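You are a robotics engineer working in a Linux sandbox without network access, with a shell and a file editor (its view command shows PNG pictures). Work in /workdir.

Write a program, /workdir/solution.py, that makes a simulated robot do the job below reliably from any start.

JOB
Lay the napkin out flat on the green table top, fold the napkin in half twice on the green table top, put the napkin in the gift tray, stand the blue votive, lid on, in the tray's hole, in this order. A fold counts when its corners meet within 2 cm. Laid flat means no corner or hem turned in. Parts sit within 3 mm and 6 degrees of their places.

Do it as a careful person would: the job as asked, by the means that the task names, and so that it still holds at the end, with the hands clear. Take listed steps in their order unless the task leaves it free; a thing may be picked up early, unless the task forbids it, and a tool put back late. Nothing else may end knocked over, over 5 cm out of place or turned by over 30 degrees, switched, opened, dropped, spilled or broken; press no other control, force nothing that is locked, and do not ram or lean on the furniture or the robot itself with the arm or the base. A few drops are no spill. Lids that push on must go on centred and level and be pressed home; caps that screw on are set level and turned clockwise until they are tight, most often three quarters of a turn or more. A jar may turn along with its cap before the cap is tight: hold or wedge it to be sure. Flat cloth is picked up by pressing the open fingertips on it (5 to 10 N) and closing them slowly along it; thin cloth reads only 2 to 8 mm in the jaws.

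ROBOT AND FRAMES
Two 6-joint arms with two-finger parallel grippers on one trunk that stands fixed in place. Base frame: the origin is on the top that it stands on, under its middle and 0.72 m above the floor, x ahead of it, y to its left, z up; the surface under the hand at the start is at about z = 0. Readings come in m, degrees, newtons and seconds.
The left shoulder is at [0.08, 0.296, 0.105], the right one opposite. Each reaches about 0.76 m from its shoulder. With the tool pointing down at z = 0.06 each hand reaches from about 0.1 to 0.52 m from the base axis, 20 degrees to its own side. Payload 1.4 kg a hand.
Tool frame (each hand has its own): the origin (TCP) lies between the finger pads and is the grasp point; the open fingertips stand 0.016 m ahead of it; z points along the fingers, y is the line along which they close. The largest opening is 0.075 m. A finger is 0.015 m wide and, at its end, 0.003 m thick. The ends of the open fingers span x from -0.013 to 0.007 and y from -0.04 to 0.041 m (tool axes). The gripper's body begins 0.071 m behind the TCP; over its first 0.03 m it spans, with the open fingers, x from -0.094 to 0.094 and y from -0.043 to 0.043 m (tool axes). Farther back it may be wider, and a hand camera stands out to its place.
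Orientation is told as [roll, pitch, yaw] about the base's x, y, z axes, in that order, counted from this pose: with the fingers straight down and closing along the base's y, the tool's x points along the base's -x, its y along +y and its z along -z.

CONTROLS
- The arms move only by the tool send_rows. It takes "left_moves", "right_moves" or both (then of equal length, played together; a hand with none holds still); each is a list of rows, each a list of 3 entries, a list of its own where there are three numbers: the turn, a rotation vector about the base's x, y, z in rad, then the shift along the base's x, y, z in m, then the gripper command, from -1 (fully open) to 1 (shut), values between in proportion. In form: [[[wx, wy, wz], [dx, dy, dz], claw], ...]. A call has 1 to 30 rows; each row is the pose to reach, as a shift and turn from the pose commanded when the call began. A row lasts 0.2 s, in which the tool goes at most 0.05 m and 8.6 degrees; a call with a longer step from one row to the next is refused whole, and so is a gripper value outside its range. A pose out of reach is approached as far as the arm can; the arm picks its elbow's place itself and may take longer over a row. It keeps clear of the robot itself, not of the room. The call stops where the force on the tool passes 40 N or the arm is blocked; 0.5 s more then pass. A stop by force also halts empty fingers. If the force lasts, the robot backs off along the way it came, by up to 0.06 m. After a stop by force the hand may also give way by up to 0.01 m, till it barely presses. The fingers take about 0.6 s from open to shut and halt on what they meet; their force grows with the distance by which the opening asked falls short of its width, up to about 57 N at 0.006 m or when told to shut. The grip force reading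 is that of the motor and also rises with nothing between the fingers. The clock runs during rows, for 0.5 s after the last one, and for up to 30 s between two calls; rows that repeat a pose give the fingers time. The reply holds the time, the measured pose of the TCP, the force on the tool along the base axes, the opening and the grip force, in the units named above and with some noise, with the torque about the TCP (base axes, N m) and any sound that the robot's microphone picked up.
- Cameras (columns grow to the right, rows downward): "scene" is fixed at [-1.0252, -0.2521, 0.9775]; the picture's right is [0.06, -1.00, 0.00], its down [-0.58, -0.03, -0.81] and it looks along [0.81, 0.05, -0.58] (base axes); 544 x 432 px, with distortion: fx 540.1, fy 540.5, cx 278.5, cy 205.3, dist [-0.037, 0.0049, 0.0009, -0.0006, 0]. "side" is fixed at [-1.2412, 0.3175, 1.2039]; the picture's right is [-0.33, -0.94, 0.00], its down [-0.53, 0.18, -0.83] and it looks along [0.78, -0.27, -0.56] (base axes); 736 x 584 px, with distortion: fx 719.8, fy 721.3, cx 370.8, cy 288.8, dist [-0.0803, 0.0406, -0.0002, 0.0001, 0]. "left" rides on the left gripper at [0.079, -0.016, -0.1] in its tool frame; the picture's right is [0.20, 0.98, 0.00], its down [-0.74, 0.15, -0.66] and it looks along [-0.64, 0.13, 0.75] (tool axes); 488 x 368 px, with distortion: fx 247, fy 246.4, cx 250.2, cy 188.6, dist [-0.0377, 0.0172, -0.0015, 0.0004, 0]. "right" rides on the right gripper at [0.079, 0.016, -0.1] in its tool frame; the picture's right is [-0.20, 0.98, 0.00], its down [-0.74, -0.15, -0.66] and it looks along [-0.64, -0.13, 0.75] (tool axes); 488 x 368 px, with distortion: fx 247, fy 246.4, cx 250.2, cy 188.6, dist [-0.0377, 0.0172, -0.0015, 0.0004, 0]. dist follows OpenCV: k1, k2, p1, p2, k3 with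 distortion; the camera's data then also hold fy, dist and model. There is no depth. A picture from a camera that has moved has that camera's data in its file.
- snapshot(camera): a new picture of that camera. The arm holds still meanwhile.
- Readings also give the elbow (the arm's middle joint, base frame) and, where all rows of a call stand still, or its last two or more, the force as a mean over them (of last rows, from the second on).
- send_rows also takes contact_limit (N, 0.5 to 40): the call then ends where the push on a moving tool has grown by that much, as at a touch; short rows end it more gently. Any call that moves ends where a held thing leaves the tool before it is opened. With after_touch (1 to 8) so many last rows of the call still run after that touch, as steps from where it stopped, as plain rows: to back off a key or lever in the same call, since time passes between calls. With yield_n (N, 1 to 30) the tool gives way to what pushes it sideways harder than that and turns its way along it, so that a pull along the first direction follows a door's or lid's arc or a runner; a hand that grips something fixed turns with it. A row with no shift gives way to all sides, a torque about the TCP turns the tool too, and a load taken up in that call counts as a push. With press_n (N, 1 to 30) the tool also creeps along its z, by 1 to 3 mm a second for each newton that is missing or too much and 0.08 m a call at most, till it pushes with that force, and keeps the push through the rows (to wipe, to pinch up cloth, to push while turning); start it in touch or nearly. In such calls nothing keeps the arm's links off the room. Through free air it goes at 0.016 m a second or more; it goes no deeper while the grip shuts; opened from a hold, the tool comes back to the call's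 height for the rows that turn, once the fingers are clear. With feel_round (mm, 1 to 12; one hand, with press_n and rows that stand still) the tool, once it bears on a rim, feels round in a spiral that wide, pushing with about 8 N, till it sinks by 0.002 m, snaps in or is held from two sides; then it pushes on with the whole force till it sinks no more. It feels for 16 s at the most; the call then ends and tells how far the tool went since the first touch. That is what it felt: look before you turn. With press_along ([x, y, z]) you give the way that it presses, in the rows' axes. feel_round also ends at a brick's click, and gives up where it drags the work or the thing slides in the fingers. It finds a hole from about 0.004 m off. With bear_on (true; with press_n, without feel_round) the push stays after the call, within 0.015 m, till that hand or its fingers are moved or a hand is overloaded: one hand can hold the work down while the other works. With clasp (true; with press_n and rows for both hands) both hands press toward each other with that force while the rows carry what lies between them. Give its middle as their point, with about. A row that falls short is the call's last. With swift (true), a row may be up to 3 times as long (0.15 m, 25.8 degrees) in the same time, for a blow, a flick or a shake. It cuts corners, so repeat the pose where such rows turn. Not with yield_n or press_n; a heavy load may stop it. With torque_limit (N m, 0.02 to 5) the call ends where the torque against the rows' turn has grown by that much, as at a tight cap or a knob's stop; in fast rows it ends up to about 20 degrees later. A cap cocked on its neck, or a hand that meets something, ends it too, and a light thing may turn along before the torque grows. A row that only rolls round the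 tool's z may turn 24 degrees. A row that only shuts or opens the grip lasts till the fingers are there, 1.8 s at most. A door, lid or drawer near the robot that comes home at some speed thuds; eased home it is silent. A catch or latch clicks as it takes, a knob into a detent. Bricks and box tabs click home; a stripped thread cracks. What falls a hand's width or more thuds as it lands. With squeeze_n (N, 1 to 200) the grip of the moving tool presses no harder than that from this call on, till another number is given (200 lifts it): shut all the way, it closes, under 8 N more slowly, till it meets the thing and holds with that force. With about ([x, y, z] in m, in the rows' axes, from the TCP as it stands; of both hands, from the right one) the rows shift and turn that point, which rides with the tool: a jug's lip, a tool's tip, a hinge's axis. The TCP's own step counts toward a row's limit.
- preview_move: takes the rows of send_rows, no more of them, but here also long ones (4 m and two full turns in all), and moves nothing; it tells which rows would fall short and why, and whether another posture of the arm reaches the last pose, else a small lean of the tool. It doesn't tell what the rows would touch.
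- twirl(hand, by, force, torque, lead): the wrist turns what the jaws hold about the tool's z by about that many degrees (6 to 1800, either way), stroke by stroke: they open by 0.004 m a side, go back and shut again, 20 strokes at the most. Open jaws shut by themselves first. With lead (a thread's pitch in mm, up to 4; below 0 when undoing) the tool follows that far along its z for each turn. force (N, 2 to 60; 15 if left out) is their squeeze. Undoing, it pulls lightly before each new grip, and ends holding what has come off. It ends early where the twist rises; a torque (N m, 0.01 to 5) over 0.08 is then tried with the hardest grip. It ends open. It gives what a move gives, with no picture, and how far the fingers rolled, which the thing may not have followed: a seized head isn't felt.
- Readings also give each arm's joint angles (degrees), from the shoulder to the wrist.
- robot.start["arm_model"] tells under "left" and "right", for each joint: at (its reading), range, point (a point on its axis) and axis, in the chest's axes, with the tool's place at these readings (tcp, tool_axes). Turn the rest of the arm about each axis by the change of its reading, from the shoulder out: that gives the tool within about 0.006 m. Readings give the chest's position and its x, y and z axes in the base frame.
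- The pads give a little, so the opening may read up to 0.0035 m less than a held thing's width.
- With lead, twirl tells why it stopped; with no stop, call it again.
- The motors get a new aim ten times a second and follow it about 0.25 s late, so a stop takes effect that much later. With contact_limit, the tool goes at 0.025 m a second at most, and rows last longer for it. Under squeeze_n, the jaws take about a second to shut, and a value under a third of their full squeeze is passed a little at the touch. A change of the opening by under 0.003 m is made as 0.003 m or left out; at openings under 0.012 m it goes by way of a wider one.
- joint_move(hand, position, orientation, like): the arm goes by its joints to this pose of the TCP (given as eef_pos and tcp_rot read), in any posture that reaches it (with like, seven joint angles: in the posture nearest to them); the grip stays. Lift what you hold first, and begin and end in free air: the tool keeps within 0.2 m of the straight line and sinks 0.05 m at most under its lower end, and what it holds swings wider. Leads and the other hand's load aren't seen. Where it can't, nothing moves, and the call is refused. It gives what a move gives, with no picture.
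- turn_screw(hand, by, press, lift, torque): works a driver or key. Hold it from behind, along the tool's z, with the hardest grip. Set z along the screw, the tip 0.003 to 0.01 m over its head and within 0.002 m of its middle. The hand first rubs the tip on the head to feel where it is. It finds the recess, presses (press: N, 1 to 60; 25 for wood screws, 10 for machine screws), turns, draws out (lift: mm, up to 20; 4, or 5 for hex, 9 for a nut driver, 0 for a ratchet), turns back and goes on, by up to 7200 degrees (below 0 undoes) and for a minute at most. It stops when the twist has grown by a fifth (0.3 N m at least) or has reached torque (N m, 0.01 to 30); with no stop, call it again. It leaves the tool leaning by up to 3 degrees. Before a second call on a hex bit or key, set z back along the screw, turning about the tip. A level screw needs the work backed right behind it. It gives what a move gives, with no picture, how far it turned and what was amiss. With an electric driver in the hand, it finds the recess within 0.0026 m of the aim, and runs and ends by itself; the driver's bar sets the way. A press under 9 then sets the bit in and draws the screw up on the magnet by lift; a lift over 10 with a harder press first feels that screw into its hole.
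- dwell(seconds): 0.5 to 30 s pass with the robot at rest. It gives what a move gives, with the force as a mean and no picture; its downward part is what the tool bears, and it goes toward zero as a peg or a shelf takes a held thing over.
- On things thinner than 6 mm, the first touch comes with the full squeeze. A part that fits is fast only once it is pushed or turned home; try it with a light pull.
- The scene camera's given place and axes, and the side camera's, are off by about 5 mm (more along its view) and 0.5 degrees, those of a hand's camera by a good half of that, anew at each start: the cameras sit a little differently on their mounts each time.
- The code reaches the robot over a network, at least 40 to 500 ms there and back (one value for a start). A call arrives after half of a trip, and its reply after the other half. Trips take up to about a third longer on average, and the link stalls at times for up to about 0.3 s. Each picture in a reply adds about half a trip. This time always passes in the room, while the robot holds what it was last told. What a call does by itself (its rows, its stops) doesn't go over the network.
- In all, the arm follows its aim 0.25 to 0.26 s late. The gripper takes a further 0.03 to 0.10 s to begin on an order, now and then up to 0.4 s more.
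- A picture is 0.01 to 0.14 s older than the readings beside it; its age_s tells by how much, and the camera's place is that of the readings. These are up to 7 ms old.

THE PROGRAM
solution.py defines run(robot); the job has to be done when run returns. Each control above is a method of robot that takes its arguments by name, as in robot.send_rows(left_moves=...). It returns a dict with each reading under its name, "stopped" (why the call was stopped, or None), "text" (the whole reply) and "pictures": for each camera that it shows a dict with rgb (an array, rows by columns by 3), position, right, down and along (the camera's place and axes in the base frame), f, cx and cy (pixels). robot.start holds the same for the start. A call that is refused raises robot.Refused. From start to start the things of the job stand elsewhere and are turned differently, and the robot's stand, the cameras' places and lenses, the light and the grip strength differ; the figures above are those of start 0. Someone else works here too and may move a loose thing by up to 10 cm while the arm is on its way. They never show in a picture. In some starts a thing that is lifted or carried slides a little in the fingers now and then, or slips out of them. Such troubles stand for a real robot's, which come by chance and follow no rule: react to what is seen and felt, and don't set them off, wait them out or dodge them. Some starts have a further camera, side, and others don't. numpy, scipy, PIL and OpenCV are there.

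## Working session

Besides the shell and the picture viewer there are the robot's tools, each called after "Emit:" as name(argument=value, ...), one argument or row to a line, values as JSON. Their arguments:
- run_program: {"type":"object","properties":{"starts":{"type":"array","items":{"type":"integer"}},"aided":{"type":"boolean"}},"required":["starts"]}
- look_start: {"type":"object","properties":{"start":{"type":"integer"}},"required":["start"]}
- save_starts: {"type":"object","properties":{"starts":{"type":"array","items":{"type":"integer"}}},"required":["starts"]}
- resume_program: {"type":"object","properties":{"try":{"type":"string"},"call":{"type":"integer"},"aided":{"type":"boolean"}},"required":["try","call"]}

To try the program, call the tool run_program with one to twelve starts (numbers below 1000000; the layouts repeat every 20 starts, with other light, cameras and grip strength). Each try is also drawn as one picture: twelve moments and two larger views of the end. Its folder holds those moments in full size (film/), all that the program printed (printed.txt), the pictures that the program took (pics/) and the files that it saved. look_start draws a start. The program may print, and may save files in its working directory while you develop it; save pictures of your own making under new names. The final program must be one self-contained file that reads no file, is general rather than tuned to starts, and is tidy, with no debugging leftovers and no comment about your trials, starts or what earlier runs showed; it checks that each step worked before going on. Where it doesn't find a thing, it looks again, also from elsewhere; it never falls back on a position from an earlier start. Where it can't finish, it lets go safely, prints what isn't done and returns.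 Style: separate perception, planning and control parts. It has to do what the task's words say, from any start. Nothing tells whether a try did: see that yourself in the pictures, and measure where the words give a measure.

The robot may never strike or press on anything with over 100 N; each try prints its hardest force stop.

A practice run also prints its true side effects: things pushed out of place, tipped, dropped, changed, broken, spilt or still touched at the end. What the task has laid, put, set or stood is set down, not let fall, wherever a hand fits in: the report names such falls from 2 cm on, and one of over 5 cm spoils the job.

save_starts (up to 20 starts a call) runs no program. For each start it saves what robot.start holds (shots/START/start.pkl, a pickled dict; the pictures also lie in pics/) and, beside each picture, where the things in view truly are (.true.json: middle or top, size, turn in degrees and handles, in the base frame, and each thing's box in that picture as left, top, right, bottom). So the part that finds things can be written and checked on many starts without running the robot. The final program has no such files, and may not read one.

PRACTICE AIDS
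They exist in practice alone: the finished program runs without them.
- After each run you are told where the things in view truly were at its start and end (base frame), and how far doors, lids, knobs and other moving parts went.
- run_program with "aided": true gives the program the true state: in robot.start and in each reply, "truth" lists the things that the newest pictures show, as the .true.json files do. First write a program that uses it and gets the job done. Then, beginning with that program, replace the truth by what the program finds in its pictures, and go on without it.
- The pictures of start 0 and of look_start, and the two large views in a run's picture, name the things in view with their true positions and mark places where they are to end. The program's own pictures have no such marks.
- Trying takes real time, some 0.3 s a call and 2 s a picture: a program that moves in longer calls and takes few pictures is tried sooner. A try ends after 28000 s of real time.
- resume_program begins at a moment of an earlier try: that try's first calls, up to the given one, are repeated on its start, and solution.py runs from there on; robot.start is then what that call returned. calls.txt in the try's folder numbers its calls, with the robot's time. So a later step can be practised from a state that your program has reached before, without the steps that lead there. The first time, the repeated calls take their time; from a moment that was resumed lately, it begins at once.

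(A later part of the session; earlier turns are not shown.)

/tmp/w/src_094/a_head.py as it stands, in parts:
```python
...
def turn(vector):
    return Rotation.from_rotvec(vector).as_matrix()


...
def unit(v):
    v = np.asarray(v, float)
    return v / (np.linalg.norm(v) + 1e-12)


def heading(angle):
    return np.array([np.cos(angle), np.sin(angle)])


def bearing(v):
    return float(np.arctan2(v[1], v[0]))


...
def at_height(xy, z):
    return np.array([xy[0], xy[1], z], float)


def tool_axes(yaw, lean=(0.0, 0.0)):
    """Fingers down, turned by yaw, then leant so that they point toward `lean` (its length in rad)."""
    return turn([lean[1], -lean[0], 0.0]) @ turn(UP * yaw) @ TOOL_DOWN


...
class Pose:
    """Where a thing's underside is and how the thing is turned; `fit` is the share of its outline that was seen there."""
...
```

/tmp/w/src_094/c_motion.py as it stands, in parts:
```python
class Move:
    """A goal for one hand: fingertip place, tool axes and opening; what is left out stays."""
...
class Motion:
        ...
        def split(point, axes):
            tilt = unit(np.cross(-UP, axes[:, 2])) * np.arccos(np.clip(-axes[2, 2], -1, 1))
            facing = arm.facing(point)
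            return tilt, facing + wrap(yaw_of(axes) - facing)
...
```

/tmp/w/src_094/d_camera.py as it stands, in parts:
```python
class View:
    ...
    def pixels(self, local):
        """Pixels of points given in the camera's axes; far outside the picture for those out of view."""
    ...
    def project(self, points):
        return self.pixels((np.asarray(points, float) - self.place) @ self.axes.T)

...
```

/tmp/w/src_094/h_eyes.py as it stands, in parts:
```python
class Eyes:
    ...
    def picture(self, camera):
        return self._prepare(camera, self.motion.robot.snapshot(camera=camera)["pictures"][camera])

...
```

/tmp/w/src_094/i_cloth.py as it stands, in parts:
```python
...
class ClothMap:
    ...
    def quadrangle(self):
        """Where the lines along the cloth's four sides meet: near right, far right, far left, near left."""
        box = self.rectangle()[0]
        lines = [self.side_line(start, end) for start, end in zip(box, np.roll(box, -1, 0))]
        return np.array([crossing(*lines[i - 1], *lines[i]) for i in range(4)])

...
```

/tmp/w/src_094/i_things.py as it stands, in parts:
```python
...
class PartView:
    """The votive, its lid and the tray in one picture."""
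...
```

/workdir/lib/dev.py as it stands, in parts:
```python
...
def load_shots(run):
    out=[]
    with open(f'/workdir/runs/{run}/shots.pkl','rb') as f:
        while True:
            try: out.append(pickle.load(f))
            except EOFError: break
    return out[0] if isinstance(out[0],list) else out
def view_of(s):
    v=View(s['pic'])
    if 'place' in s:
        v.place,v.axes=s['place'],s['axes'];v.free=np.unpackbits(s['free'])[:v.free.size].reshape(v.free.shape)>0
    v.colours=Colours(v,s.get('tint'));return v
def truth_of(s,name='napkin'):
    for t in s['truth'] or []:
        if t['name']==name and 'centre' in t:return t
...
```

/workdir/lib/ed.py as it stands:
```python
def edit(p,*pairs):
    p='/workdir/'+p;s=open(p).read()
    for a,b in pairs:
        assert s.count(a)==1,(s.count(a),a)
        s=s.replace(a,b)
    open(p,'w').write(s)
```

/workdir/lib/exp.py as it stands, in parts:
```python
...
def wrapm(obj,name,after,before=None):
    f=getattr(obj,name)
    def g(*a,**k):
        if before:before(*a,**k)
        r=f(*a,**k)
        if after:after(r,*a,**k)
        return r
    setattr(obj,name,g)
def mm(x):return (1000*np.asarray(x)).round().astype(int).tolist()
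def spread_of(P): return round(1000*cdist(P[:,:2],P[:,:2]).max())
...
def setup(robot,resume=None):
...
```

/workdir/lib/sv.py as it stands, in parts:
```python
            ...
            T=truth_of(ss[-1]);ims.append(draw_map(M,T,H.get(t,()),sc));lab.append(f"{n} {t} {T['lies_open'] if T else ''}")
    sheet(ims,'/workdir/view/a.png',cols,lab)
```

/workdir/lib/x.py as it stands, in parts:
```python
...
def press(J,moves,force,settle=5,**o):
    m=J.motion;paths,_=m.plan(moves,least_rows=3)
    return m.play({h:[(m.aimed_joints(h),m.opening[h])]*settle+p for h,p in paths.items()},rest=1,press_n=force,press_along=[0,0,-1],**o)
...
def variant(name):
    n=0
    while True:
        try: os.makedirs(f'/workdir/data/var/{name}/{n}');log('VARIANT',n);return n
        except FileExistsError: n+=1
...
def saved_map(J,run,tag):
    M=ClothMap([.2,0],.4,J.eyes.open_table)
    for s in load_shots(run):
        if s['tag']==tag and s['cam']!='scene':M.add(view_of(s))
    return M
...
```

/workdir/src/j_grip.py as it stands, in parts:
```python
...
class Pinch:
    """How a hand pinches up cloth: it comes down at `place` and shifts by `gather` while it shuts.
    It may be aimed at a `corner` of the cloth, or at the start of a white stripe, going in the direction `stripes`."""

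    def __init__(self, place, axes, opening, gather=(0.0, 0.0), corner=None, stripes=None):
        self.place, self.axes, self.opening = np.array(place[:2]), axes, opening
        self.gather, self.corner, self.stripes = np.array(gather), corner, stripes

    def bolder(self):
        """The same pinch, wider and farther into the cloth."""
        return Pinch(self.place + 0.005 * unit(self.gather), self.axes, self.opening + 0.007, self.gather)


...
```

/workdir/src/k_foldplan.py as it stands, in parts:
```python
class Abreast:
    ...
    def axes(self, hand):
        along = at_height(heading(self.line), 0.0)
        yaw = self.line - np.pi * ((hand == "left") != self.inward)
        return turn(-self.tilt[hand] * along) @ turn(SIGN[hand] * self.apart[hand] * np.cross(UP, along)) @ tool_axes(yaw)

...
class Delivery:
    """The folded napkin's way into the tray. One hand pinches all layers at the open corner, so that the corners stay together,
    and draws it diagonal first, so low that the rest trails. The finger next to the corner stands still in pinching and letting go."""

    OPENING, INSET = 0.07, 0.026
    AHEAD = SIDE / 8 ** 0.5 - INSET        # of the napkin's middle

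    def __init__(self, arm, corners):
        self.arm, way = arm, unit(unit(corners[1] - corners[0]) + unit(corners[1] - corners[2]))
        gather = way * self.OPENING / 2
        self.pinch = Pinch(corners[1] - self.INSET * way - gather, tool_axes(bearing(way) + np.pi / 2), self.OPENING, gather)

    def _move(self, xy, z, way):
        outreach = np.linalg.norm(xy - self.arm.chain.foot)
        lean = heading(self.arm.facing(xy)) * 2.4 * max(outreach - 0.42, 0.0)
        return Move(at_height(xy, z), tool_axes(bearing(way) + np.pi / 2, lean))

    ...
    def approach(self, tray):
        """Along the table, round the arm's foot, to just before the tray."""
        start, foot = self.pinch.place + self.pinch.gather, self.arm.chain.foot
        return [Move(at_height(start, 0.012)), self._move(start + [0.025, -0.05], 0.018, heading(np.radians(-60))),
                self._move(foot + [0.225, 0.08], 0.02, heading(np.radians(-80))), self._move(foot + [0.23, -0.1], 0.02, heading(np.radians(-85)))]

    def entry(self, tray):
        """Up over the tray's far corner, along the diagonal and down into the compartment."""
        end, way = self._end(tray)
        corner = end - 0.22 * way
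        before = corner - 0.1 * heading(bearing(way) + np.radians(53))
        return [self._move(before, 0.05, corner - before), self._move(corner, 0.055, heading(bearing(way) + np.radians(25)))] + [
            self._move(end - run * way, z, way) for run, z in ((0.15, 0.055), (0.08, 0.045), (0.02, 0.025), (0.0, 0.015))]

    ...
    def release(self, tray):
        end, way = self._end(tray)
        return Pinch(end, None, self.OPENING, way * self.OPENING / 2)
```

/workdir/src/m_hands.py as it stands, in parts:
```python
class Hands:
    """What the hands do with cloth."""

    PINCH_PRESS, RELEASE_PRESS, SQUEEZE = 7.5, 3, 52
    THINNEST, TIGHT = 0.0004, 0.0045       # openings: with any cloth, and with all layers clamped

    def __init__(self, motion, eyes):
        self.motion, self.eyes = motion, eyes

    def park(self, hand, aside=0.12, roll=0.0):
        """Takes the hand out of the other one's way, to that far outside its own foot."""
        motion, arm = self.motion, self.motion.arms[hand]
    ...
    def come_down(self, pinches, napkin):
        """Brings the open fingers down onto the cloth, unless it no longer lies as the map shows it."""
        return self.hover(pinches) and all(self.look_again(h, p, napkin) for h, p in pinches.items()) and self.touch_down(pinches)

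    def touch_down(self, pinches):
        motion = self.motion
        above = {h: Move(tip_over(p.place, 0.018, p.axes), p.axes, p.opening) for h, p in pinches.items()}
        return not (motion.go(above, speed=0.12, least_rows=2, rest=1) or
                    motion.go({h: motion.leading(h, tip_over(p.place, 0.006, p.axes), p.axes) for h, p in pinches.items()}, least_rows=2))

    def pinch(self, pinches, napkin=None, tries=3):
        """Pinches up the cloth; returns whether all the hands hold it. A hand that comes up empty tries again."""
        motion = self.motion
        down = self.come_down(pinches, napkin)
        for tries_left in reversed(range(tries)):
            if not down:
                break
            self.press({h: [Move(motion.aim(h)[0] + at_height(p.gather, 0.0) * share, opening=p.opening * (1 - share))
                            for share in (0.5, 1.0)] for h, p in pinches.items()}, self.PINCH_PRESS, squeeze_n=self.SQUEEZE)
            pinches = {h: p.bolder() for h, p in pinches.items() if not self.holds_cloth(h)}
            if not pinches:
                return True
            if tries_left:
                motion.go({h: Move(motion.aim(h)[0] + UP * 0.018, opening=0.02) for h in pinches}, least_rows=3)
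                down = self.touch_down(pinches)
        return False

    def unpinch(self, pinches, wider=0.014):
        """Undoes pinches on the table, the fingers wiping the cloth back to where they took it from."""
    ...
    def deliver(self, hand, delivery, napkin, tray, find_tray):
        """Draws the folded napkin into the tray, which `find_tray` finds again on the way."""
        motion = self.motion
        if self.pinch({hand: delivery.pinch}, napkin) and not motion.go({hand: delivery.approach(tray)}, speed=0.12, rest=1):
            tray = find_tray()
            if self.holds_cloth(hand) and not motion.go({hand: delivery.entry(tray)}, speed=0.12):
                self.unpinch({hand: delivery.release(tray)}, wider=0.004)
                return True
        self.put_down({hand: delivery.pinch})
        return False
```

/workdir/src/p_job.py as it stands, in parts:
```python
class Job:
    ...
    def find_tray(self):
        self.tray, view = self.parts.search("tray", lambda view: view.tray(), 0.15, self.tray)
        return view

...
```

```bash
cd /workdir; ls runs | tail -3; sed -n '70,100p' runs/095_start166/calls.txt | cut -c1-150; cat runs/095_start166/log.txt | cut -c1-260 | head -40; sed -n '/^class Delivery/,$p' /tmp/w/src_094/k_foldplan.py | head -24; sed -n '56,200p' lib/exp.py | cut -c1-220
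```

```text
094_start183
094_start184
095_start166
70 142.9 s snapshot
71 144.5 s send_rows
72 145.5 s send_rows
73 148.9 s send_rows
74 152.3 s send_rows
75 154.4 s send_rows
76 155.8 s send_rows
77 157.4 s send_rows
78 161.2 s send_rows
79 161.3 s snapshot
80 161.5 s snapshot
81 163.4 s send_rows
82 163.5 s snapshot
83 167.0 s send_rows
84 167.1 s snapshot
85 170.7 s send_rows
86 170.7 s snapshot
87 172.8 s send_rows
88 173.8 s send_rows
89 176.8 s send_rows
90 176.9 s snapshot
91 179.0 s send_rows
92 179.1 s snapshot
93 182.9 s send_rows
94 187.6 s send_rows
95 187.6 s snapshot
96 187.8 s snapshot
97 188.3 s snapshot
98 191.6 s send_rows
99 191.7 s snapshot
100 195.1 s send_rows
SURVEY s0 t122 #7 views 3 area 0.53 [155, 318, 159, 313] 0.5 0.95O0:- 0.93O1:- 0.75W1:0 0.61W0:2
    true [[282, 160, 11], [284, 155, 1], [289, -159, 2], [284, -152, 3]] [11, 314, 9, 312] 319
FOLD t122 #7
   down l miss [0.1, 1.1, 0.6] lead [1, 2] tilt 0.2
   pinch l t136 #13 [261, 0] lean -4 yaw 1 tip [261, 2, 3] 0.0056 tilt -0.2 OK
   down r miss [0.1, 0.5, 1.4] lead [-1, 0] tilt -1.3
   pinch r t149 #20 [145, -1] lean 0 yaw -179 tip [148, -2, 5] 0.002 tilt -0.8 OK
 fold done True t157 #24
SURVEY s1 t163 #29 views 3 area 0.28 [156, 169, 157, 163] 0.26 0.70O1:- 0.49W0:2 0.44W1:- 0.44O0:-
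    true [[277, -29, 1], [272, -37, 2], [279, -38, 2], [274, -27, 4]] [9, 7, 12, 5] 12
TR before t167 #31 spread 12 [276, -33, 2] [[2, 4, 1], [-4, -4, 2], [4, -5, 2], [-2, 6, 4]] tip [139, 53, 125] 0.0752
   down r miss [0.2, -0.1, -1.4] lead [-1, 0] tilt -0.1
   pinch r t177 #36 [234, 0] lean 0 yaw 46 tip [255, -24, 4] 0.0032 tilt 0.9 OK
TR pinched t177 #37 spread 11 [270, -31, 2] [[1, 4, 0], [-4, -4, 1], [4, -5, 2], [-1, 5, 4]] tip [255, -24, 4] 0.0032
TR dragged t179 #39 spread 28 [299, -101, 3] [[19, 3, 1], [-4, -5, 2], [-6, -3, 3], [-9, 4, 6]] tip [275, -93, 10] 0.0032
SURVEY s2 t188 #43 views 2 area 0.25 [146, 145, 161, 170] 0.25 0.76O0:- 0.50W1:- 0.15W0:0 0.02W0:1
    true [[275, -110, 1], [253, -108, 2], [256, -111, 3], [259, -98, 4]] [22, 4, 13, 20] 22
TR released t188 #44 spread 22 [261, -107, 2] [[14, -3, 1], [-8, -1, 2], [-5, -4, 3], [-2, 9, 4]] tip [230, -105, 183] 0.074
TR before t192 #46 spread 22 [261, -107, 2] [[14, -3, 1], [-8, -1, 2], [-5, -4, 3], [-2, 9, 4]] tip [230, -105, 183] 0.074
   down r miss [0.3, 0.2, -1.3] lead [0, -1] tilt -0.5
   pinch r t201 #51 [255, -89] lean 0 yaw 27 tip [263, -108, 3] 0.0032 tilt -0.2 OK
TR pinched t201 #52 spread 44 [263, -116, 7] [[26, -17, 5], [-14, 2, 4], [-10, 4, 2], [-3, 9, 16]] tip [263, -108, 3] 0.0032
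TR dragged t203 #54 spread 51 [279, -199, 10] [[19, -32, 1], [-10, 8, 10], [-6, 9, 8], [-1, 15, 23]] tip [283, -185, 11] 0.0032
SURVEY s3 t211 #58 views 2 area 0.26 [149, 149, 164, 172] 0.25 0.92O0:- 0.91O1:- 0.57W0:0 0.25W1:-
    true [[269, -209, 1], [253, -187, 3], [261, -191, 1], [256, -182, 17]] [27, 9, 19, 34] 30
TR released t211 #59 spread 30 [260, -192, 6] [[9, -17, 1], [-7, 5, 3], [1, 1, 1], [-4, 10, 17]] tip [245, -184, 138] 0.0736
   found tray t220 #63 [206, -673, 0] tip [163, -667, 286] 0.0736 lid [14, -653, 15] 0 dle [27, -549, 27] 0
BEST [np.float64(0.012749999999999984), np.float64(0.013500000000000026)]
DELIVER t220 #63
   down r miss [0.3, 0.4, -0.1] lead [1, -1] tilt -0.8
   pinch r t232 #68 [259, -147] lean 0 yaw 2 tip [261, -175, 5] 0.0032 tilt 0.5 OK
TR approached t236 #70 spread 42 [293, -420, 4] [[5, -25, 1], [-7, 15, 1], [7, 0, 1], [-4, 9, 14]] tip [290, -400, 18] 0.0032
TR entered t242 #72 spread 224 [197, -729, 14] [[116, 100, 31], [-38, -22, 10], [-20, -34, 7], [-57, -43, 6]] tip [147, -765, 15] 0.0032
 deliver done True t246 #73
   found tray t256 #80 [206, -673, -6] tip [20, -519, 324] 0.0744 lid [14, -653, 15] 0 dle [27, -549, 27] 0
TR tray t256 #81 spread 210 [219, -704, 16] [[93, 75, 31], [-18, -5, 9], [-1, -16, 12], [-73, -54, 11]] tip [20, -519, 324] 0.0744
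class Delivery:
    """The folded napkin's way into the tray. One hand pinches the corner in which both folds meet and draws it
    diagonal first, so low that the rest trails and its open edges come last."""

    OPENING, INSET, AHEAD = 0.048, 0.017, 0.068        # the pinch is that far ahead of the napkin's middle

    def __init__(self, arm, corners):
        self.arm, self.diagonal = arm, unit(unit(corners[1] - corners[0]) + unit(corners[3] - corners[0]))
        gather = self.diagonal * self.OPENING / 2
        place = corners[0] + self.INSET * self.diagonal + gather
        facing = arm.facing(place)
        yaw = facing + max(wrap(bearing(self.diagonal) - np.pi / 2 - facing), -1.95)
        self.pinch = Pinch(place, tool_axes(yaw), self.OPENING, gather)

    def _move(self, xy, z, way):
        outreach = np.linalg.norm(xy - self.arm.chain.foot)
        lean = heading(self.arm.facing(xy)) * 2.4 * max(outreach - 0.42, 0.0)
        return Move(at_height(xy, z), tool_axes(bearing(way) + np.pi / 2, lean))

    @staticmethod
    def _end(tray):
        """Where the pinch is to end, and the direction of the compartment's diagonal toward the robot."""
        ahead = -tray.axes[:2, 0]
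        way = unit(ahead - left_of(ahead))
    wrapm(J,'survey',sv,pre)
    def pl(r,ps,*a):
        for h,p in ps.items():log('   pinch',h[0],clock(),mm(p.place),'lean %.0f yaw %.0f'%(np.degrees(np.arcsin(p.axes[2,0])),np.degrees(yaw_of(p.axes))),'tip',mm(m.tip(h)[0]),m.reply[h+'_opening'],'tilt',tilt(h),'OK' i
    wrapm(H,'pinch',lambda r,ps,*a,**k:pl(r,ps))
    def tilt(h):return round(float(np.degrees(np.arcsin(m.tip(h)[1][2,1]))),1)
    def td(r,ps):
        for h,p in ps.items():log('   down',h[0],'miss',(1000*(m.tip(h)[0]-tip_over(p.place,.006,p.axes))).round(1).tolist(),'lead',mm(m.aim(h)[0]-tip_over(p.place,.006,p.axes))[:2],'tilt',tilt(h))
    wrapm(H,'touch_down',td)
    def la0(h,p,*a):p.was=p.place.copy()
    wrapm(H,'look_again',lambda r,h,p,*a:(r or log('   moved',h),p.stripes is None or log('   snap',h[0],(1000*(p.place-p.was)).round(1))),la0);wrapm(H,'hover',lambda r,ps:r or log('   no hover'))
    def sp(s,*a):
        log('SPREAD',''.join('C' if x.corner else 'p' for x in s.holds),'promise %.2f whole %d trail %.0f cost %.2f'%(s.promise,s.whole,s.lay.trail+s.lay.turned,s.carry.cost),
            [mm(x.point) for x in s.holds],'askew',[round(np.degrees(wrap(yaw_of(s.carry.take[h].axes)+np.pi/2-x.line,np.pi))) for h,x in zip(s.lay.hands,s.holds)])
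    wrapm(H,'spread',lambda r,*a:r or log(' spread FAILED',clock()),sp)
    def top(r,stages,**k):
        if k.get('rest')==5 and J.diagnose:
            e.tag='hang'+str(n[0]-1);e.picture('scene');e.tag='close';T=K.get('kin');T and log('   hang',mm(T['own_corners']),'gap',mm(H.gap()),m.reply['left_opening'],m.reply['right_opening'])
    J.diagnose=True;wrapm(H,'through',top)
    def pr(r,moves,force,**k):
        for h in moves:
            if 'squeeze_n' in k and not H.holds_cloth(h):
                log('   EMPTY',h,'tilt',tilt(h),mm(m.tip(h)[0]),m.reply[h+'_opening'],m.reply[h+'_force'])
                if J.diagnose:e.tag='empty';e.picture(h);e.tag='close'
    wrapm(H,'press',pr)
    wrapm(H,'gather',lambda r,g,*a:log('GATHER',g.hand,mm(g.start.place),mm(g.shift),clock()))
    wrapm(H,'wipe',lambda r,w,*a:log('WIPE',w.hand,mm(w.start.place),mm(w.stroke),'lean %.0f'%np.degrees(np.arcsin(w.start.axes[2,0])),clock()))
    wrapm(J,'smooth',None,lambda M,f:f and log('FLAWS',[(mm(x.vertex),mm(x.depth)) for x in f]))
    wrapm(H,'streak',lambda r,*a:log(' streak done',r,clock()),lambda h,*a:log('STREAK',h))
    wrapm(H,'fold',lambda r,*a:log(' fold done',r,clock()),lambda *a:log('FOLD',clock()))
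    wrapm(H,'deliver',lambda r,*a:log(' deliver done',r,clock()),lambda *a:log('DELIVER',clock()))
    wrapm(H,'through',lambda r,st,**k:r or 'contact_limit' in k or log('   through failed',m.reply['left_opening'],m.reply['right_opening'],mm(m.tip(L)[0]),mm(m.tip(Rr)[0])))
    def gl(r,goals,*a,**k):
        if r and 'contact_limit' not in k:log('   go:',r[:60],{h[0]:mm(m.aim(h)[0]) for h in goals})
        if k.get('contact_limit')==7:log('   stretch',bool(r),mm(m.tip(L)[0]-m.tip(Rr)[0]),m.reply['left_force'],m.reply['right_force'])
    wrapm(m,'go',gl);wrapm(m,'travel',lambda r,h,*a,**k:r and log('   travel:',list(h),r[:60]))
    def st(tag,r=None):log('  ',tag,clock(),r,'tip',mm(m.tip(Rr)[0]),m.reply['right_opening'],*[f"{k} {mm(K[k]['centre'])} {K[k].get('tilt')}" for k in('lid','dle') if k in K])
    wrapm(P,'search',lambda r,name,*a:st('found '+name,mm(r[0].place)),lambda name,*a:setattr(e,'tag','find'+name[0]))
    wrapm(P,'take',lambda r,*a:st('took',r and mm(r.place)),lambda *a:setattr(e,'tag','take'))
    wrapm(P,'carry',lambda r,*a:r or st('carry failed'))
    wrapm(P,'lower',lambda r,*a:st('lowered',(mm(r[0].place),None if r[1] is None else mm(r[1]))),lambda *a:setattr(e,'tag','lower'))
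    wrapm(P,'seat',lambda r,h,held,place,*a:st('seated',(r,mm(P.height(h,held)-place[2]))),lambda *a:setattr(e,'tag','seat'))
    wrapm(P,'set_back',lambda r,*a:st('set back'))
    def dn(r,count):
        T=K.get('kin');Q=T and np.array(T['own_corners'])
        log('DONE',count,clock(),*([T['lies_open'],'gaps',fold_gaps(Q),'spread',spread_of(Q),mm(Q)] if T else []))
    wrapm(J,'done',dn)
    def pit(r,*a):
        T=K.get('kin');log(' in tray',r,clock(),*([spread_of(np.array(T['own_corners'])),mm(T['own_corners'])] if T else []))
    wrapm(J,'put_in_tray',pit)
    return J
```

```bash
cd /workdir; cat > solution.py <<'E'
import sys; sys.path.insert(0,'/workdir/lib')
from x import *
def run(robot):
    J=setup(robot,resume='095_start166');J.diagnose=False;m=J.motion;e=J.eyes;H=J.hands
    def tr(tag,cam='scene'):
        e.tag=tag;e.picture(cam);Q=np.array(J.K['kin']['own_corners']);e.tag='close'
        print('TR',tag,'spread',spread_of(Q),mm(Q-m.tip(Rr)[0]),'z',mm(m.tip(Rr)[0][2]),m.reply['right_opening']);return spread_of(Q)
    c=saved_map(J,'095_start166','s1').quadrangle();n=variant('open96')
    ux,uy=unit(c[1]-c[0]),unit(c[1]-c[2]);diag=unit(ux+uy)
    way,outer,op,force,rows,end,double=[(diag,c[1]-.024*diag,.075,16,3,0,0),(uy,c[1]-.018*uy-.02*ux,.075,7.5,3,0,0),(diag,c[1]-.024*diag,.075,7.5,3,0,1),
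        (diag,c[1]-.024*diag,.075,7.5,7,.006,0),(ux,c[1]-.018*ux-.02*uy,.075,7.5,3,0,0),(diag,c[1]-.024*diag,.075,3,3,0,0)][n]
    g=way*op/2;p=Pinch(outer-g,tool_axes(bearing(way)+np.pi/2),op,g);H.come_down({Rr:p},None)
    def shut(to,**o):
        a=m.aim(Rr)[0];s1=1-to/op
        H.press({Rr:[Move(a+at_height(g,0)*s*s1,opening=op*(1-s*s1)) for s in(.5,1.)]},force,least_rows=rows,**o)
    if double:
        shut(.04);a=m.aim(Rr)[0];m.go({Rr:Move(a+UP*.025)});H.touch_down({Rr:p})
    shut(end,squeeze_n=52);tr('pinched',Rr)
    a=m.aim(Rr)[0];m.go({Rr:[Move(at_height(a,.012)),Move(at_height(a[:2]+.03*diag,.08))]},speed=.12,rest=2);tr('lifted',Rr);e.picture('scene')
E
rm -rf data/var/open96
```

```text
(no output)
```

Emit:
resume_program(
  try="095_start166",
  call=84,
)

```text
start 166: the program crashed; ended at 177 s after 6 calls; force stops 0; side effects: gt napkin is still touched; picture: runs/096_start166/film.png
truly, at the start (base frame, m): napkin middle [0.142, -0.024, 0.018], its own corners [[0.116, 0.065, 0.001], [0.2, 0.022, 0.005], [0.154, -0.085, 0.029], [0.155, 0.017, 0.035]], 23% lying open; green table top top [0.199, -0.32, 0.0], turned 90.0 degrees; gift tray top [0.21, -0.707, 0.005], turned 90.0 degrees; votive candle middle [0.027, -0.549, 0.027], turned 21.0 degrees; votive lid middle [0.014, -0.653, 0.015], turned 82.0 degrees; gift tray middle [0.21, -0.67, 0.014], turned -90.0 degrees; door lever middle [0.472, 0.561, 0.301], turned to -0.0 degrees (shut 0.0, open 40.0)
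truly, at the end (base frame, m): napkin middle [0.23, 0.005, 0.007], its own corners [[0.268, -0.025, 0.0], [0.263, -0.032, 0.001], [0.271, -0.034, 0.002], [0.267, -0.024, 0.002]], 20% lying open; gift tray top [0.21, -0.707, 0.005], turned 90.0 degrees; votive candle middle [0.027, -0.549, 0.027], turned 21.0 degrees; votive lid middle [0.014, -0.653, 0.015], turned 82.0 degrees; door lever middle [0.472, 0.561, 0.301], turned to -0.0 degrees (shut 0.0, open 40.0)
truly, parts that move: door lever turns from 0 (shut) to 40 (open) degrees: -0 at the start, -0 to -0 on the way, -0 at the end
Traceback (most recent call last):
  File "solution.py", line 18, in run
    shut(end,squeeze_n=52);tr('pinched',Rr)
                           ~~^^^^^^^^^^^^^^
  File "solution.py", line 6, in tr
    e.tag=tag;e.picture(cam);Q=np.array(J.K['kin']['own_corners']);e.tag='close'
                                        ~~~^^^^^^^
KeyError: 'kin'
```

```bash
cd /workdir; ls runs | tail -1; cat runs/096*/printed.txt
```

```text
096_start166
Traceback (most recent call last):
  File "solution.py", line 18, in run
    shut(end,squeeze_n=52);tr('pinched',Rr)
                           ~~^^^^^^^^^^^^^^
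  File "solution.py", line 6, in tr
    e.tag=tag;e.picture(cam);Q=np.array(J.K['kin']['own_corners']);e.tag='close'
                                        ~~~^^^^^^^
KeyError: 'kin'
```

```bash
cd /workdir; rm -rf data/var/open96
```

```text
(no output)
```

Emit:
resume_program(
  try="095_start166",
  call=84,
  aided=true,
)

```text
start 166: the program ran to its end; ended at 179 s after 9 calls; force stops 0; side effects: gt napkin is still touched; picture: runs/097_start166/film.png
truly, at the start (base frame, m): napkin middle [0.142, -0.024, 0.018], its own corners [[0.116, 0.065, 0.001], [0.2, 0.022, 0.005], [0.154, -0.085, 0.029], [0.155, 0.017, 0.035]], 23% lying open; green table top top [0.199, -0.32, 0.0], turned 90.0 degrees; gift tray top [0.21, -0.707, 0.005], turned 90.0 degrees; votive candle middle [0.027, -0.549, 0.027], turned 21.0 degrees; votive lid middle [0.014, -0.653, 0.015], turned 82.0 degrees; gift tray middle [0.21, -0.67, 0.014], turned -90.0 degrees; door lever middle [0.472, 0.561, 0.301], turned to -0.0 degrees (shut 0.0, open 40.0)
truly, at the end (base frame, m): napkin middle [0.272, -0.029, 0.043], its own corners [[0.288, -0.043, 0.054], [0.289, -0.052, 0.054], [0.293, -0.049, 0.053], [0.292, -0.047, 0.064]], 13% lying open; gift tray top [0.21, -0.707, 0.005], turned 90.0 degrees; votive candle middle [0.027, -0.549, 0.027], turned 21.0 degrees; votive lid middle [0.014, -0.653, 0.015], turned 82.0 degrees; door lever middle [0.472, 0.561, 0.301], turned to -0.0 degrees (shut 0.0, open 40.0)
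truly, parts that move: door lever turns from 0 (shut) to 40 (open) degrees: -0 at the start, -0 to -0 on the way, -0 at the end
TR pinched spread 10 [[14, 0, -3], [9, -8, -2], [17, -10, -1], [14, -1, -1]] z 3 0.004
TR lifted spread 9 [[7, 3, -17], [7, -6, -17], [12, -3, -18], [11, -1, -7]] z 71 0.0036
```

Emit:
resume_program(
  try="095_start166",
  call=84,
  aided=true,
)

```text
start 166: the program ran to its end; ended at 180 s after 9 calls; force stops 0; side effects: gt napkin is still touched; picture: runs/098_start166/film.png
truly, at the start (base frame, m): napkin middle [0.142, -0.024, 0.018], its own corners [[0.116, 0.065, 0.001], [0.2, 0.022, 0.005], [0.154, -0.085, 0.029], [0.155, 0.017, 0.035]], 23% lying open; green table top top [0.199, -0.32, 0.0], turned 90.0 degrees; gift tray top [0.21, -0.707, 0.005], turned 90.0 degrees; votive candle middle [0.027, -0.549, 0.027], turned 21.0 degrees; votive lid middle [0.014, -0.653, 0.015], turned 82.0 degrees; gift tray middle [0.21, -0.67, 0.014], turned -90.0 degrees; door lever middle [0.472, 0.561, 0.301], turned to -0.0 degrees (shut 0.0, open 40.0)
truly, at the end (base frame, m): napkin middle [0.236, -0.03, 0.039], its own corners [[0.301, -0.048, 0.052], [0.295, -0.057, 0.057], [0.302, -0.06, 0.063], [0.295, -0.054, 0.07]], 15% lying open; gift tray top [0.21, -0.707, 0.005], turned 90.0 degrees; votive candle middle [0.027, -0.549, 0.027], turned 21.0 degrees; votive lid middle [0.014, -0.653, 0.015], turned 82.0 degrees; door lever middle [0.472, 0.561, 0.301], turned to -0.0 degrees (shut 0.0, open 40.0)
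truly, parts that move: door lever turns from 0 (shut) to 40 (open) degrees: -0 at the start, -0 to -0 on the way, -0 at the end
TR pinched spread 12 [[20, -14, -4], [14, -19, -2], [21, -20, 2], [16, -9, -1]] z 4 0.008
TR lifted spread 12 [[23, -3, -23], [17, -12, -18], [24, -15, -12], [17, -9, -5]] z 75 0.0044
```

Emit:
resume_program(
  try="095_start166",
  call=84,
  aided=true,
)

```text
start 166: the program ran to its end; ended at 186 s after 13 calls; force stops 0; side effects: gt napkin is still touched; picture: runs/099_start166/film.png
truly, at the start (base frame, m): napkin middle [0.142, -0.024, 0.018], its own corners [[0.116, 0.065, 0.001], [0.2, 0.022, 0.005], [0.154, -0.085, 0.029], [0.155, 0.017, 0.035]], 23% lying open; green table top top [0.199, -0.32, 0.0], turned 90.0 degrees; gift tray top [0.21, -0.707, 0.005], turned 90.0 degrees; votive candle middle [0.027, -0.549, 0.027], turned 21.0 degrees; votive lid middle [0.014, -0.653, 0.015], turned 82.0 degrees; gift tray middle [0.21, -0.67, 0.014], turned -90.0 degrees; door lever middle [0.472, 0.561, 0.301], turned to -0.0 degrees (shut 0.0, open 40.0)
truly, at the end (base frame, m): napkin middle [0.278, -0.035, 0.054], its own corners [[0.303, -0.043, 0.043], [0.298, -0.054, 0.041], [0.309, -0.062, 0.059], [0.3, -0.058, 0.069]], 13% lying open; gift tray top [0.21, -0.707, 0.005], turned 90.0 degrees; votive candle middle [0.027, -0.549, 0.027], turned 21.0 degrees; votive lid middle [0.014, -0.653, 0.015], turned 82.0 degrees; door lever middle [0.472, 0.561, 0.301], turned to -0.0 degrees (shut 0.0, open 40.0)
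truly, parts that move: door lever turns from 0 (shut) to 40 (open) degrees: -0 at the start, -0 to -0 on the way, -0 at the end
TR pinched spread 16 [[22, -17, -3], [19, -24, -2], [24, -24, 8], [14, -11, 11]] z 4 0.0032
TR lifted spread 20 [[21, 2, -32], [17, -9, -34], [27, -17, -16], [18, -13, -6]] z 75 0.0032
```

```bash
cd /workdir; for r in runs/09[7-9]*; do echo $r; cat $r/printed.txt; done
```

```text
runs/097_start166
TR pinched spread 10 [[14, 0, -3], [9, -8, -2], [17, -10, -1], [14, -1, -1]] z 3 0.004
TR lifted spread 9 [[7, 3, -17], [7, -6, -17], [12, -3, -18], [11, -1, -7]] z 71 0.0036
runs/098_start166
TR pinched spread 12 [[20, -14, -4], [14, -19, -2], [21, -20, 2], [16, -9, -1]] z 4 0.008
TR lifted spread 12 [[23, -3, -23], [17, -12, -18], [24, -15, -12], [17, -9, -5]] z 75 0.0044
runs/099_start166
TR pinched spread 16 [[22, -17, -3], [19, -24, -2], [24, -24, 8], [14, -11, 11]] z 4 0.0032
TR lifted spread 20 [[21, 2, -32], [17, -9, -34], [27, -17, -16], [18, -13, -6]] z 75 0.0032
```

```bash
cd /workdir; cat > /tmp/w/e1.py <<'E'
import sys; sys.path.insert(0,'/workdir/lib')
from ed import edit
edit('src/j_grip.py',
('''    It may be aimed at a `corner` of the cloth, or at the start of a white stripe, going in the direction `stripes`."""

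    def __init__(self, place, axes, opening, gather=(0.0, 0.0), corner=None, stripes=None):
        self.place, self.axes, self.opening = np.array(place[:2]), axes, opening
''','''    It may be aimed at a `corner` of the cloth, or at the start of a white stripe, going in the direction `stripes`."""

    def __init__(self, place, axes, opening, gather=(0.0, 0.0), corner=None, stripes=None, press=7.5):
        self.place, self.axes, self.opening, self.press = np.array(place[:2]), axes, opening, press
'''),
("self.opening + 0.007, self.gather)","min(self.opening + 0.007, FULL_OPENING), self.gather, press=self.press)"))
edit('src/m_hands.py',("PINCH_PRESS, RELEASE_PRESS, SQUEEZE = 7.5, 3, 52","RELEASE_PRESS, SQUEEZE = 3, 52"),
("for share in (0.5, 1.0)] for h, p in pinches.items()}, self.PINCH_PRESS, squeeze_n=self.SQUEEZE)",
 "for share in (0.5, 1.0)] for h, p in pinches.items()},\n                       max(p.press for p in pinches.values()), squeeze_n=self.SQUEEZE)"))
edit('src/k_foldplan.py',("OPENING, INSET = 0.07, 0.026","OPENING, INSET, PRESS = FULL_OPENING, 0.024, 16"),
("tool_axes(bearing(way) + np.pi / 2), self.OPENING, gather)\n\n    def _move","tool_axes(bearing(way) + np.pi / 2), self.OPENING, gather,\n                           press=self.PRESS)\n\n    def _move"))
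edit('src/m_hands.py',("self.unpinch({hand: delivery.release(tray)}, wider=0.004)","self.unpinch({hand: delivery.release(tray)}, wider=0.0)"))
E
python3 /tmp/w/e1.py; cat > solution.py <<'E'
import sys; sys.path.insert(0,'/workdir/lib')
from x import *
def run(robot):
    J=setup(robot,resume='095_start166');J.diagnose=False;m=J.motion;e=J.eyes;H=J.hands
    def tr(tag,cam=Rr):
        e.tag=tag;e.picture(cam);Q=np.array(J.K['kin']['own_corners']);e.tag='close'
        print('TR',tag,J.clock(),'spread',spread_of(Q),mm(Q-m.tip(Rr)[0]),'tip',mm(m.tip(Rr)[0]),m.reply['right_opening']);return spread_of(Q)
    c=saved_map(J,'095_start166','s1').quadrangle()
    tray=Pose([.21,-.67,0.],turn(UP*0))
    s=[s for s in load_shots('095_start166') if s['tag']=='findt' and s['cam']=='right'][-1];v=view_of(s);J.tray=PartView(v,e.room).tray() if False else None
    J.find_tray();print(J.tray.place,J.tray.axes[:2,0])
    d=Delivery(m.arms[Rr],c)
    wrapm(H,'pinch',lambda *a,**k:tr('pinched'));wrapm(H,'unpinch',lambda *a,**k:tr('released'),lambda *a,**k:(tr('entered'),e.picture('scene')))
    H.deliver(Rr,d,None,J.tray,lambda:(tr('approached'),J.tray)[1]);J.find_tray();tr('tray')
E
sed -i '/^    s=\[s for s in load/d;/^    tray=Pose/d' solution.py
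```

```text
(no output)
```

Emit:
resume_program(
  try="095_start166",
  call=84,
  aided=true,
)

```text
start 166: the program ran to its end; ended at 207 s after 19 calls; force stops 0; side effects: none; picture: runs/100_start166/film.png
truly, at the start (base frame, m): napkin middle [0.142, -0.024, 0.018], its own corners [[0.116, 0.065, 0.001], [0.2, 0.022, 0.005], [0.154, -0.085, 0.029], [0.155, 0.017, 0.035]], 23% lying open; green table top top [0.199, -0.32, 0.0], turned 90.0 degrees; gift tray top [0.21, -0.707, 0.005], turned 90.0 degrees; votive candle middle [0.027, -0.549, 0.027], turned 21.0 degrees; votive lid middle [0.014, -0.653, 0.015], turned 82.0 degrees; gift tray middle [0.21, -0.67, 0.014], turned -90.0 degrees; door lever middle [0.472, 0.561, 0.301], turned to -0.0 degrees (shut 0.0, open 40.0)
truly, at the end (base frame, m): napkin middle [0.217, -0.71, 0.011], its own corners [[0.206, -0.732, 0.006], [0.194, -0.721, 0.006], [0.193, -0.733, 0.006], [0.148, -0.761, 0.006]], 24% lying open; green table top top [0.199, -0.32, 0.0], turned 90.0 degrees; gift tray top [0.21, -0.707, 0.005], turned 90.0 degrees; votive candle middle [0.027, -0.549, 0.027], turned 21.0 degrees; votive lid middle [0.014, -0.653, 0.015], turned 82.0 degrees; door lever middle [0.472, 0.561, 0.301], turned to -0.0 degrees (shut 0.0, open 40.0); gift tray middle [0.21, -0.67, 0.014], turned -90.0 degrees
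truly, parts that move: door lever turns from 0 (shut) to 40 (open) degrees: -0 at the start, -0 to -0 on the way, -0 at the end
[ 0.208 -0.675  0.002] [-0.005  1.   ]
TR pinched t185 #9 spread 11 [[15, -2, -3], [11, -11, -2], [18, -11, -1], [15, -1, -1]] tip [255, -25, 3] 0.0032
TR approached t190 #11 spread 13 [[6, -2, -11], [3, -15, -11], [8, -15, -11], [8, -9, -5]] tip [291, -400, 12] 0.0032
TR entered t196 #13 spread 32 [[22, 7, -7], [9, 16, -7], [11, 5, -7], [-4, -12, -6]] tip [151, -769, 12] 0.0032
TR released t200 #16 spread 64 [[34, 17, -8], [22, 28, -9], [21, 17, -9], [-23, -12, -8]] tip [172, -749, 14] 0.0748
TR tray t206 #19 spread 65 [[91, -67, -320], [79, -56, -320], [78, -68, -320], [33, -96, -320]] tip [115, -665, 326] 0.0748
```

```bash
cd /workdir; cat > /tmp/w/tags.py <<'E'
import sys; sys.path.insert(0,'/workdir/lib')
from dev import *
# tags.py RUN tag1,tag2 [cols] : hand pictures with true corners
out=[]
for run in sys.argv[1].split(','):
  for s in load_shots(run):
    if s['tag'] in sys.argv[2].split(',') and s['cam']!='scene':
        im=s['pic']['rgb'].copy();T=truth_of(s);v=view_of(s)
        if T:
            for i,p in enumerate(T['own_corners']):
                u=v.project(np.array([p]))[0] if hasattr(v,'project') else v.pixels(np.array([p]))[0]
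                cv2.circle(im,(int(u[0]),int(u[1])),3,[(255,0,0),(0,0,255),(255,0,255),(0,0,0)][i],1)
        im=np.ascontiguousarray(im[::-1,::-1]);cv2.putText(im,run[:3]+' '+s['tag'],(4,16),0,.6,(255,255,0),2);out.append(im)
c=int(sys.argv[3]) if len(sys.argv)>3 else 3
while len(out)%c:out.append(out[0]*0)
cv2.imwrite('/workdir/view/a.png',np.vstack([np.hstack(out[i:i+c]) for i in range(0,len(out),c)])[...,::-1])
E
grep -n "def " src/d_camera.py; python3 /tmp/w/tags.py 100_start166,097_start166 pinched,approached,entered,released,tray,lifted 4
```

```text
4:    def __init__(self, picture):
15:    def pixels(self, local):
27:    def project(self, points):
30:    def rays(self, pixels):
34:    def on_level(self, pixels, z=0.0):
38:    def shows(self, pixels, border=2):
43:    def cover_balls(self, centres, radii):
58:    def __init__(self, view, tool_position, tool_axes_read):
64:    def mount(self, error=None):
68:    def tool_pixels(self, points, error=None):
72:    def free_pixels(self, opening, margin=7):
```

View /workdir/view/a.png

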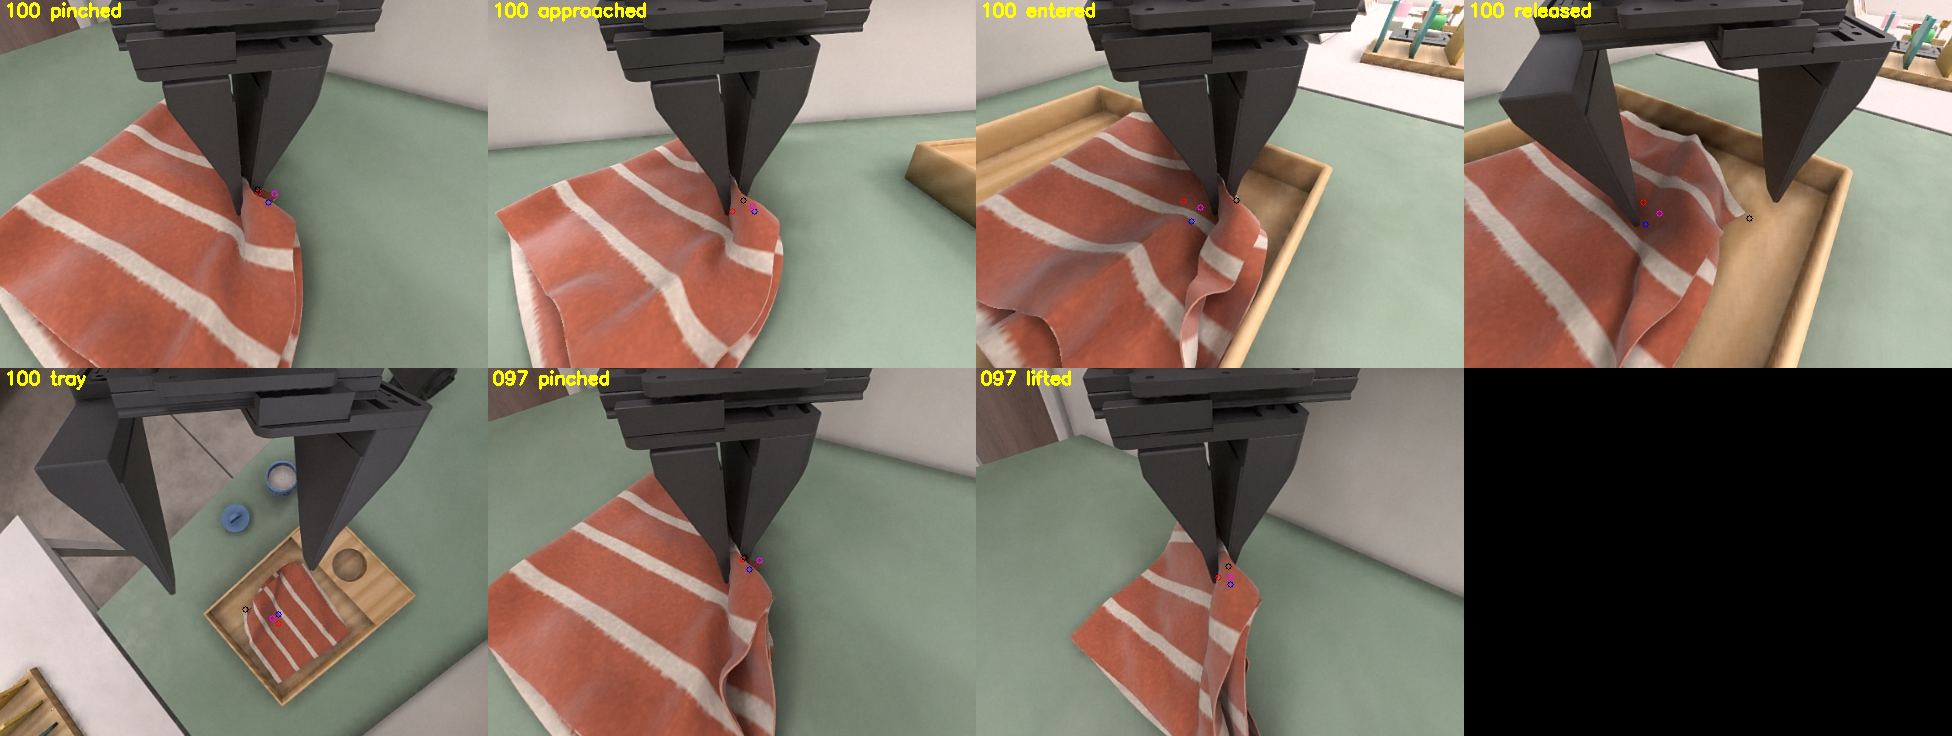

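```bash
cd /workdir; cat > /tmp/w/e1.py <<'E'
import sys; sys.path.insert(0,'/workdir/lib')
from ed import edit
edit('src/k_foldplan.py',
('''        return [Move(at_height(start, 0.012)), self._move(start + [0.025, -0.05], 0.018, heading(np.radians(-60))),
                self._move(foot + [0.225, 0.08], 0.02, heading(np.radians(-80))), self._move(foot + [0.23, -0.1], 0.02, heading(np.radians(-85)))]''',
'''        return [Move(at_height(start, 0.035)), self._move(start + [0.025, -0.05], 0.04, heading(np.radians(-60))),
                self._move(foot + [0.225, 0.08], 0.04, heading(np.radians(-80))), self._move(foot + [0.23, -0.1], 0.04, heading(np.radians(-85)))]'''),
('''        """Up over the tray's far corner, along the diagonal and down into the compartment."""''',
'''        """Up over the tray's far corner and along the diagonal; down while going back, which lays the drooping tips outward."""'''),
('''        return [self._move(before, 0.05, corner - before), self._move(corner, 0.055, heading(bearing(way) + np.radians(25)))] + [
            self._move(end - run * way, z, way) for run, z in ((0.15, 0.055), (0.08, 0.045), (0.02, 0.025), (0.0, 0.015))]''',
'''        return [self._move(before, 0.065, corner - before), self._move(corner, 0.068, heading(bearing(way) + np.radians(25)))] + [
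            self._move(end - run * way, z, way) for run, z in ((0.15, 0.066), (0.06, 0.052), (-0.024, 0.046), (-0.024, 0.034), (0.0, 0.015))]'''))
E
python3 /tmp/w/e1.py; cat > solution.py <<'E'
import sys; sys.path.insert(0,'/workdir/lib')
from x import *
def run(robot):
    J=setup(robot,resume='095_start166');J.diagnose=False;m=J.motion;e=J.eyes;H=J.hands
    def tr(tag,cam=Rr):
        e.tag=tag;e.picture(cam);Q=np.array(J.K['kin']['own_corners']);e.tag='close'
        print('TR',tag,J.clock(),'spread',spread_of(Q),mm(Q-m.tip(Rr)[0]),'tip',mm(m.tip(Rr)[0]),m.reply['right_opening']);return spread_of(Q)
    c=saved_map(J,'095_start166','s1').quadrangle();J.tray=Pose([.208,-.675,.002],turn(UP*R(90.3)))
    d=Delivery(m.arms[Rr],c)
    m.go({Rr:d.approach(J.tray)},speed=.12,rest=1);tr('approached')
    E=d.entry(J.tray);m.go({Rr:E[:-2]},speed=.12);tr('over');m.go({Rr:E[-2:]},speed=.12);tr('entered')
    H.unpinch({Rr:d.release(J.tray)},wider=0.);tr('released');J.find_tray();tr('tray')
E
sed -n '85,96p' runs/100_start166/calls.txt
```

```text
85 167.7 s snapshot
86 173.4 s send_rows
87 173.5 s snapshot
88 179.6 s send_rows
89 179.7 s snapshot
90 181.2 s send_rows
91 182.2 s send_rows
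92 185.4 s send_rows
93 185.5 s snapshot
94 190.3 s send_rows
95 190.3 s snapshot
96 195.9 s send_rows
```

Emit:
resume_program(
  try="100_start166",
  call=93,
  aided=true,
)

```text
start 166: the program ran to its end; ended at 208 s after 11 calls; force stops 0; side effects: none; picture: runs/101_start166/film.png
truly, at the start (base frame, m): napkin middle [0.142, -0.024, 0.018], its own corners [[0.116, 0.065, 0.001], [0.2, 0.022, 0.005], [0.154, -0.085, 0.029], [0.155, 0.017, 0.035]], 23% lying open; green table top top [0.199, -0.32, 0.0], turned 90.0 degrees; gift tray top [0.21, -0.707, 0.005], turned 90.0 degrees; votive candle middle [0.027, -0.549, 0.027], turned 21.0 degrees; votive lid middle [0.014, -0.653, 0.015], turned 82.0 degrees; gift tray middle [0.21, -0.67, 0.014], turned -90.0 degrees; door lever middle [0.472, 0.561, 0.301], turned to -0.0 degrees (shut 0.0, open 40.0)
truly, at the end (base frame, m): napkin middle [0.217, -0.712, 0.01], its own corners [[0.143, -0.769, 0.006], [0.134, -0.76, 0.008], [0.135, -0.765, 0.011], [0.148, -0.761, 0.01]], 25% lying open; green table top top [0.199, -0.32, 0.0], turned 90.0 degrees; gift tray top [0.21, -0.707, 0.005], turned 90.0 degrees; votive candle middle [0.027, -0.549, 0.027], turned 21.0 degrees; votive lid middle [0.014, -0.653, 0.015], turned 82.0 degrees; gift tray middle [0.21, -0.67, 0.014], turned -90.0 degrees; door lever middle [0.472, 0.561, 0.301], turned to -0.0 degrees (shut 0.0, open 40.0)
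truly, parts that move: door lever turns from 0 (shut) to 40 (open) degrees: -0 at the start, -0 to -0 on the way, -0 at the end
TR approached t191 #2 spread 10 [[11, -8, -14], [2, -12, -19], [6, -11, -18], [7, -8, -7]] tip [295, -402, 33] 0.0032
TR over t197 #4 spread 11 [[-2, -11, -20], [-11, -4, -23], [-6, -7, -20], [-3, -10, -10]] tip [134, -790, 38] 0.0032
TR entered t198 #6 spread 13 [[-12, -16, -4], [-22, -11, -4], [-15, -15, -3], [-9, -11, 2]] tip [149, -778, 10] 0.0032
TR released t202 #8 spread 14 [[-30, -17, -8], [-39, -8, -6], [-38, -13, -3], [-25, -9, -3]] tip [174, -752, 14] 0.0748
TR tray t208 #11 spread 14 [[15, -66, -283], [6, -57, -281], [7, -62, -278], [20, -58, -279]] tip [128, -703, 289] 0.0752
```

```bash
cd /workdir; python3 /tmp/w/tags.py 101_start166 approached,over,entered,released,tray 3
```

```text
(no output)
```

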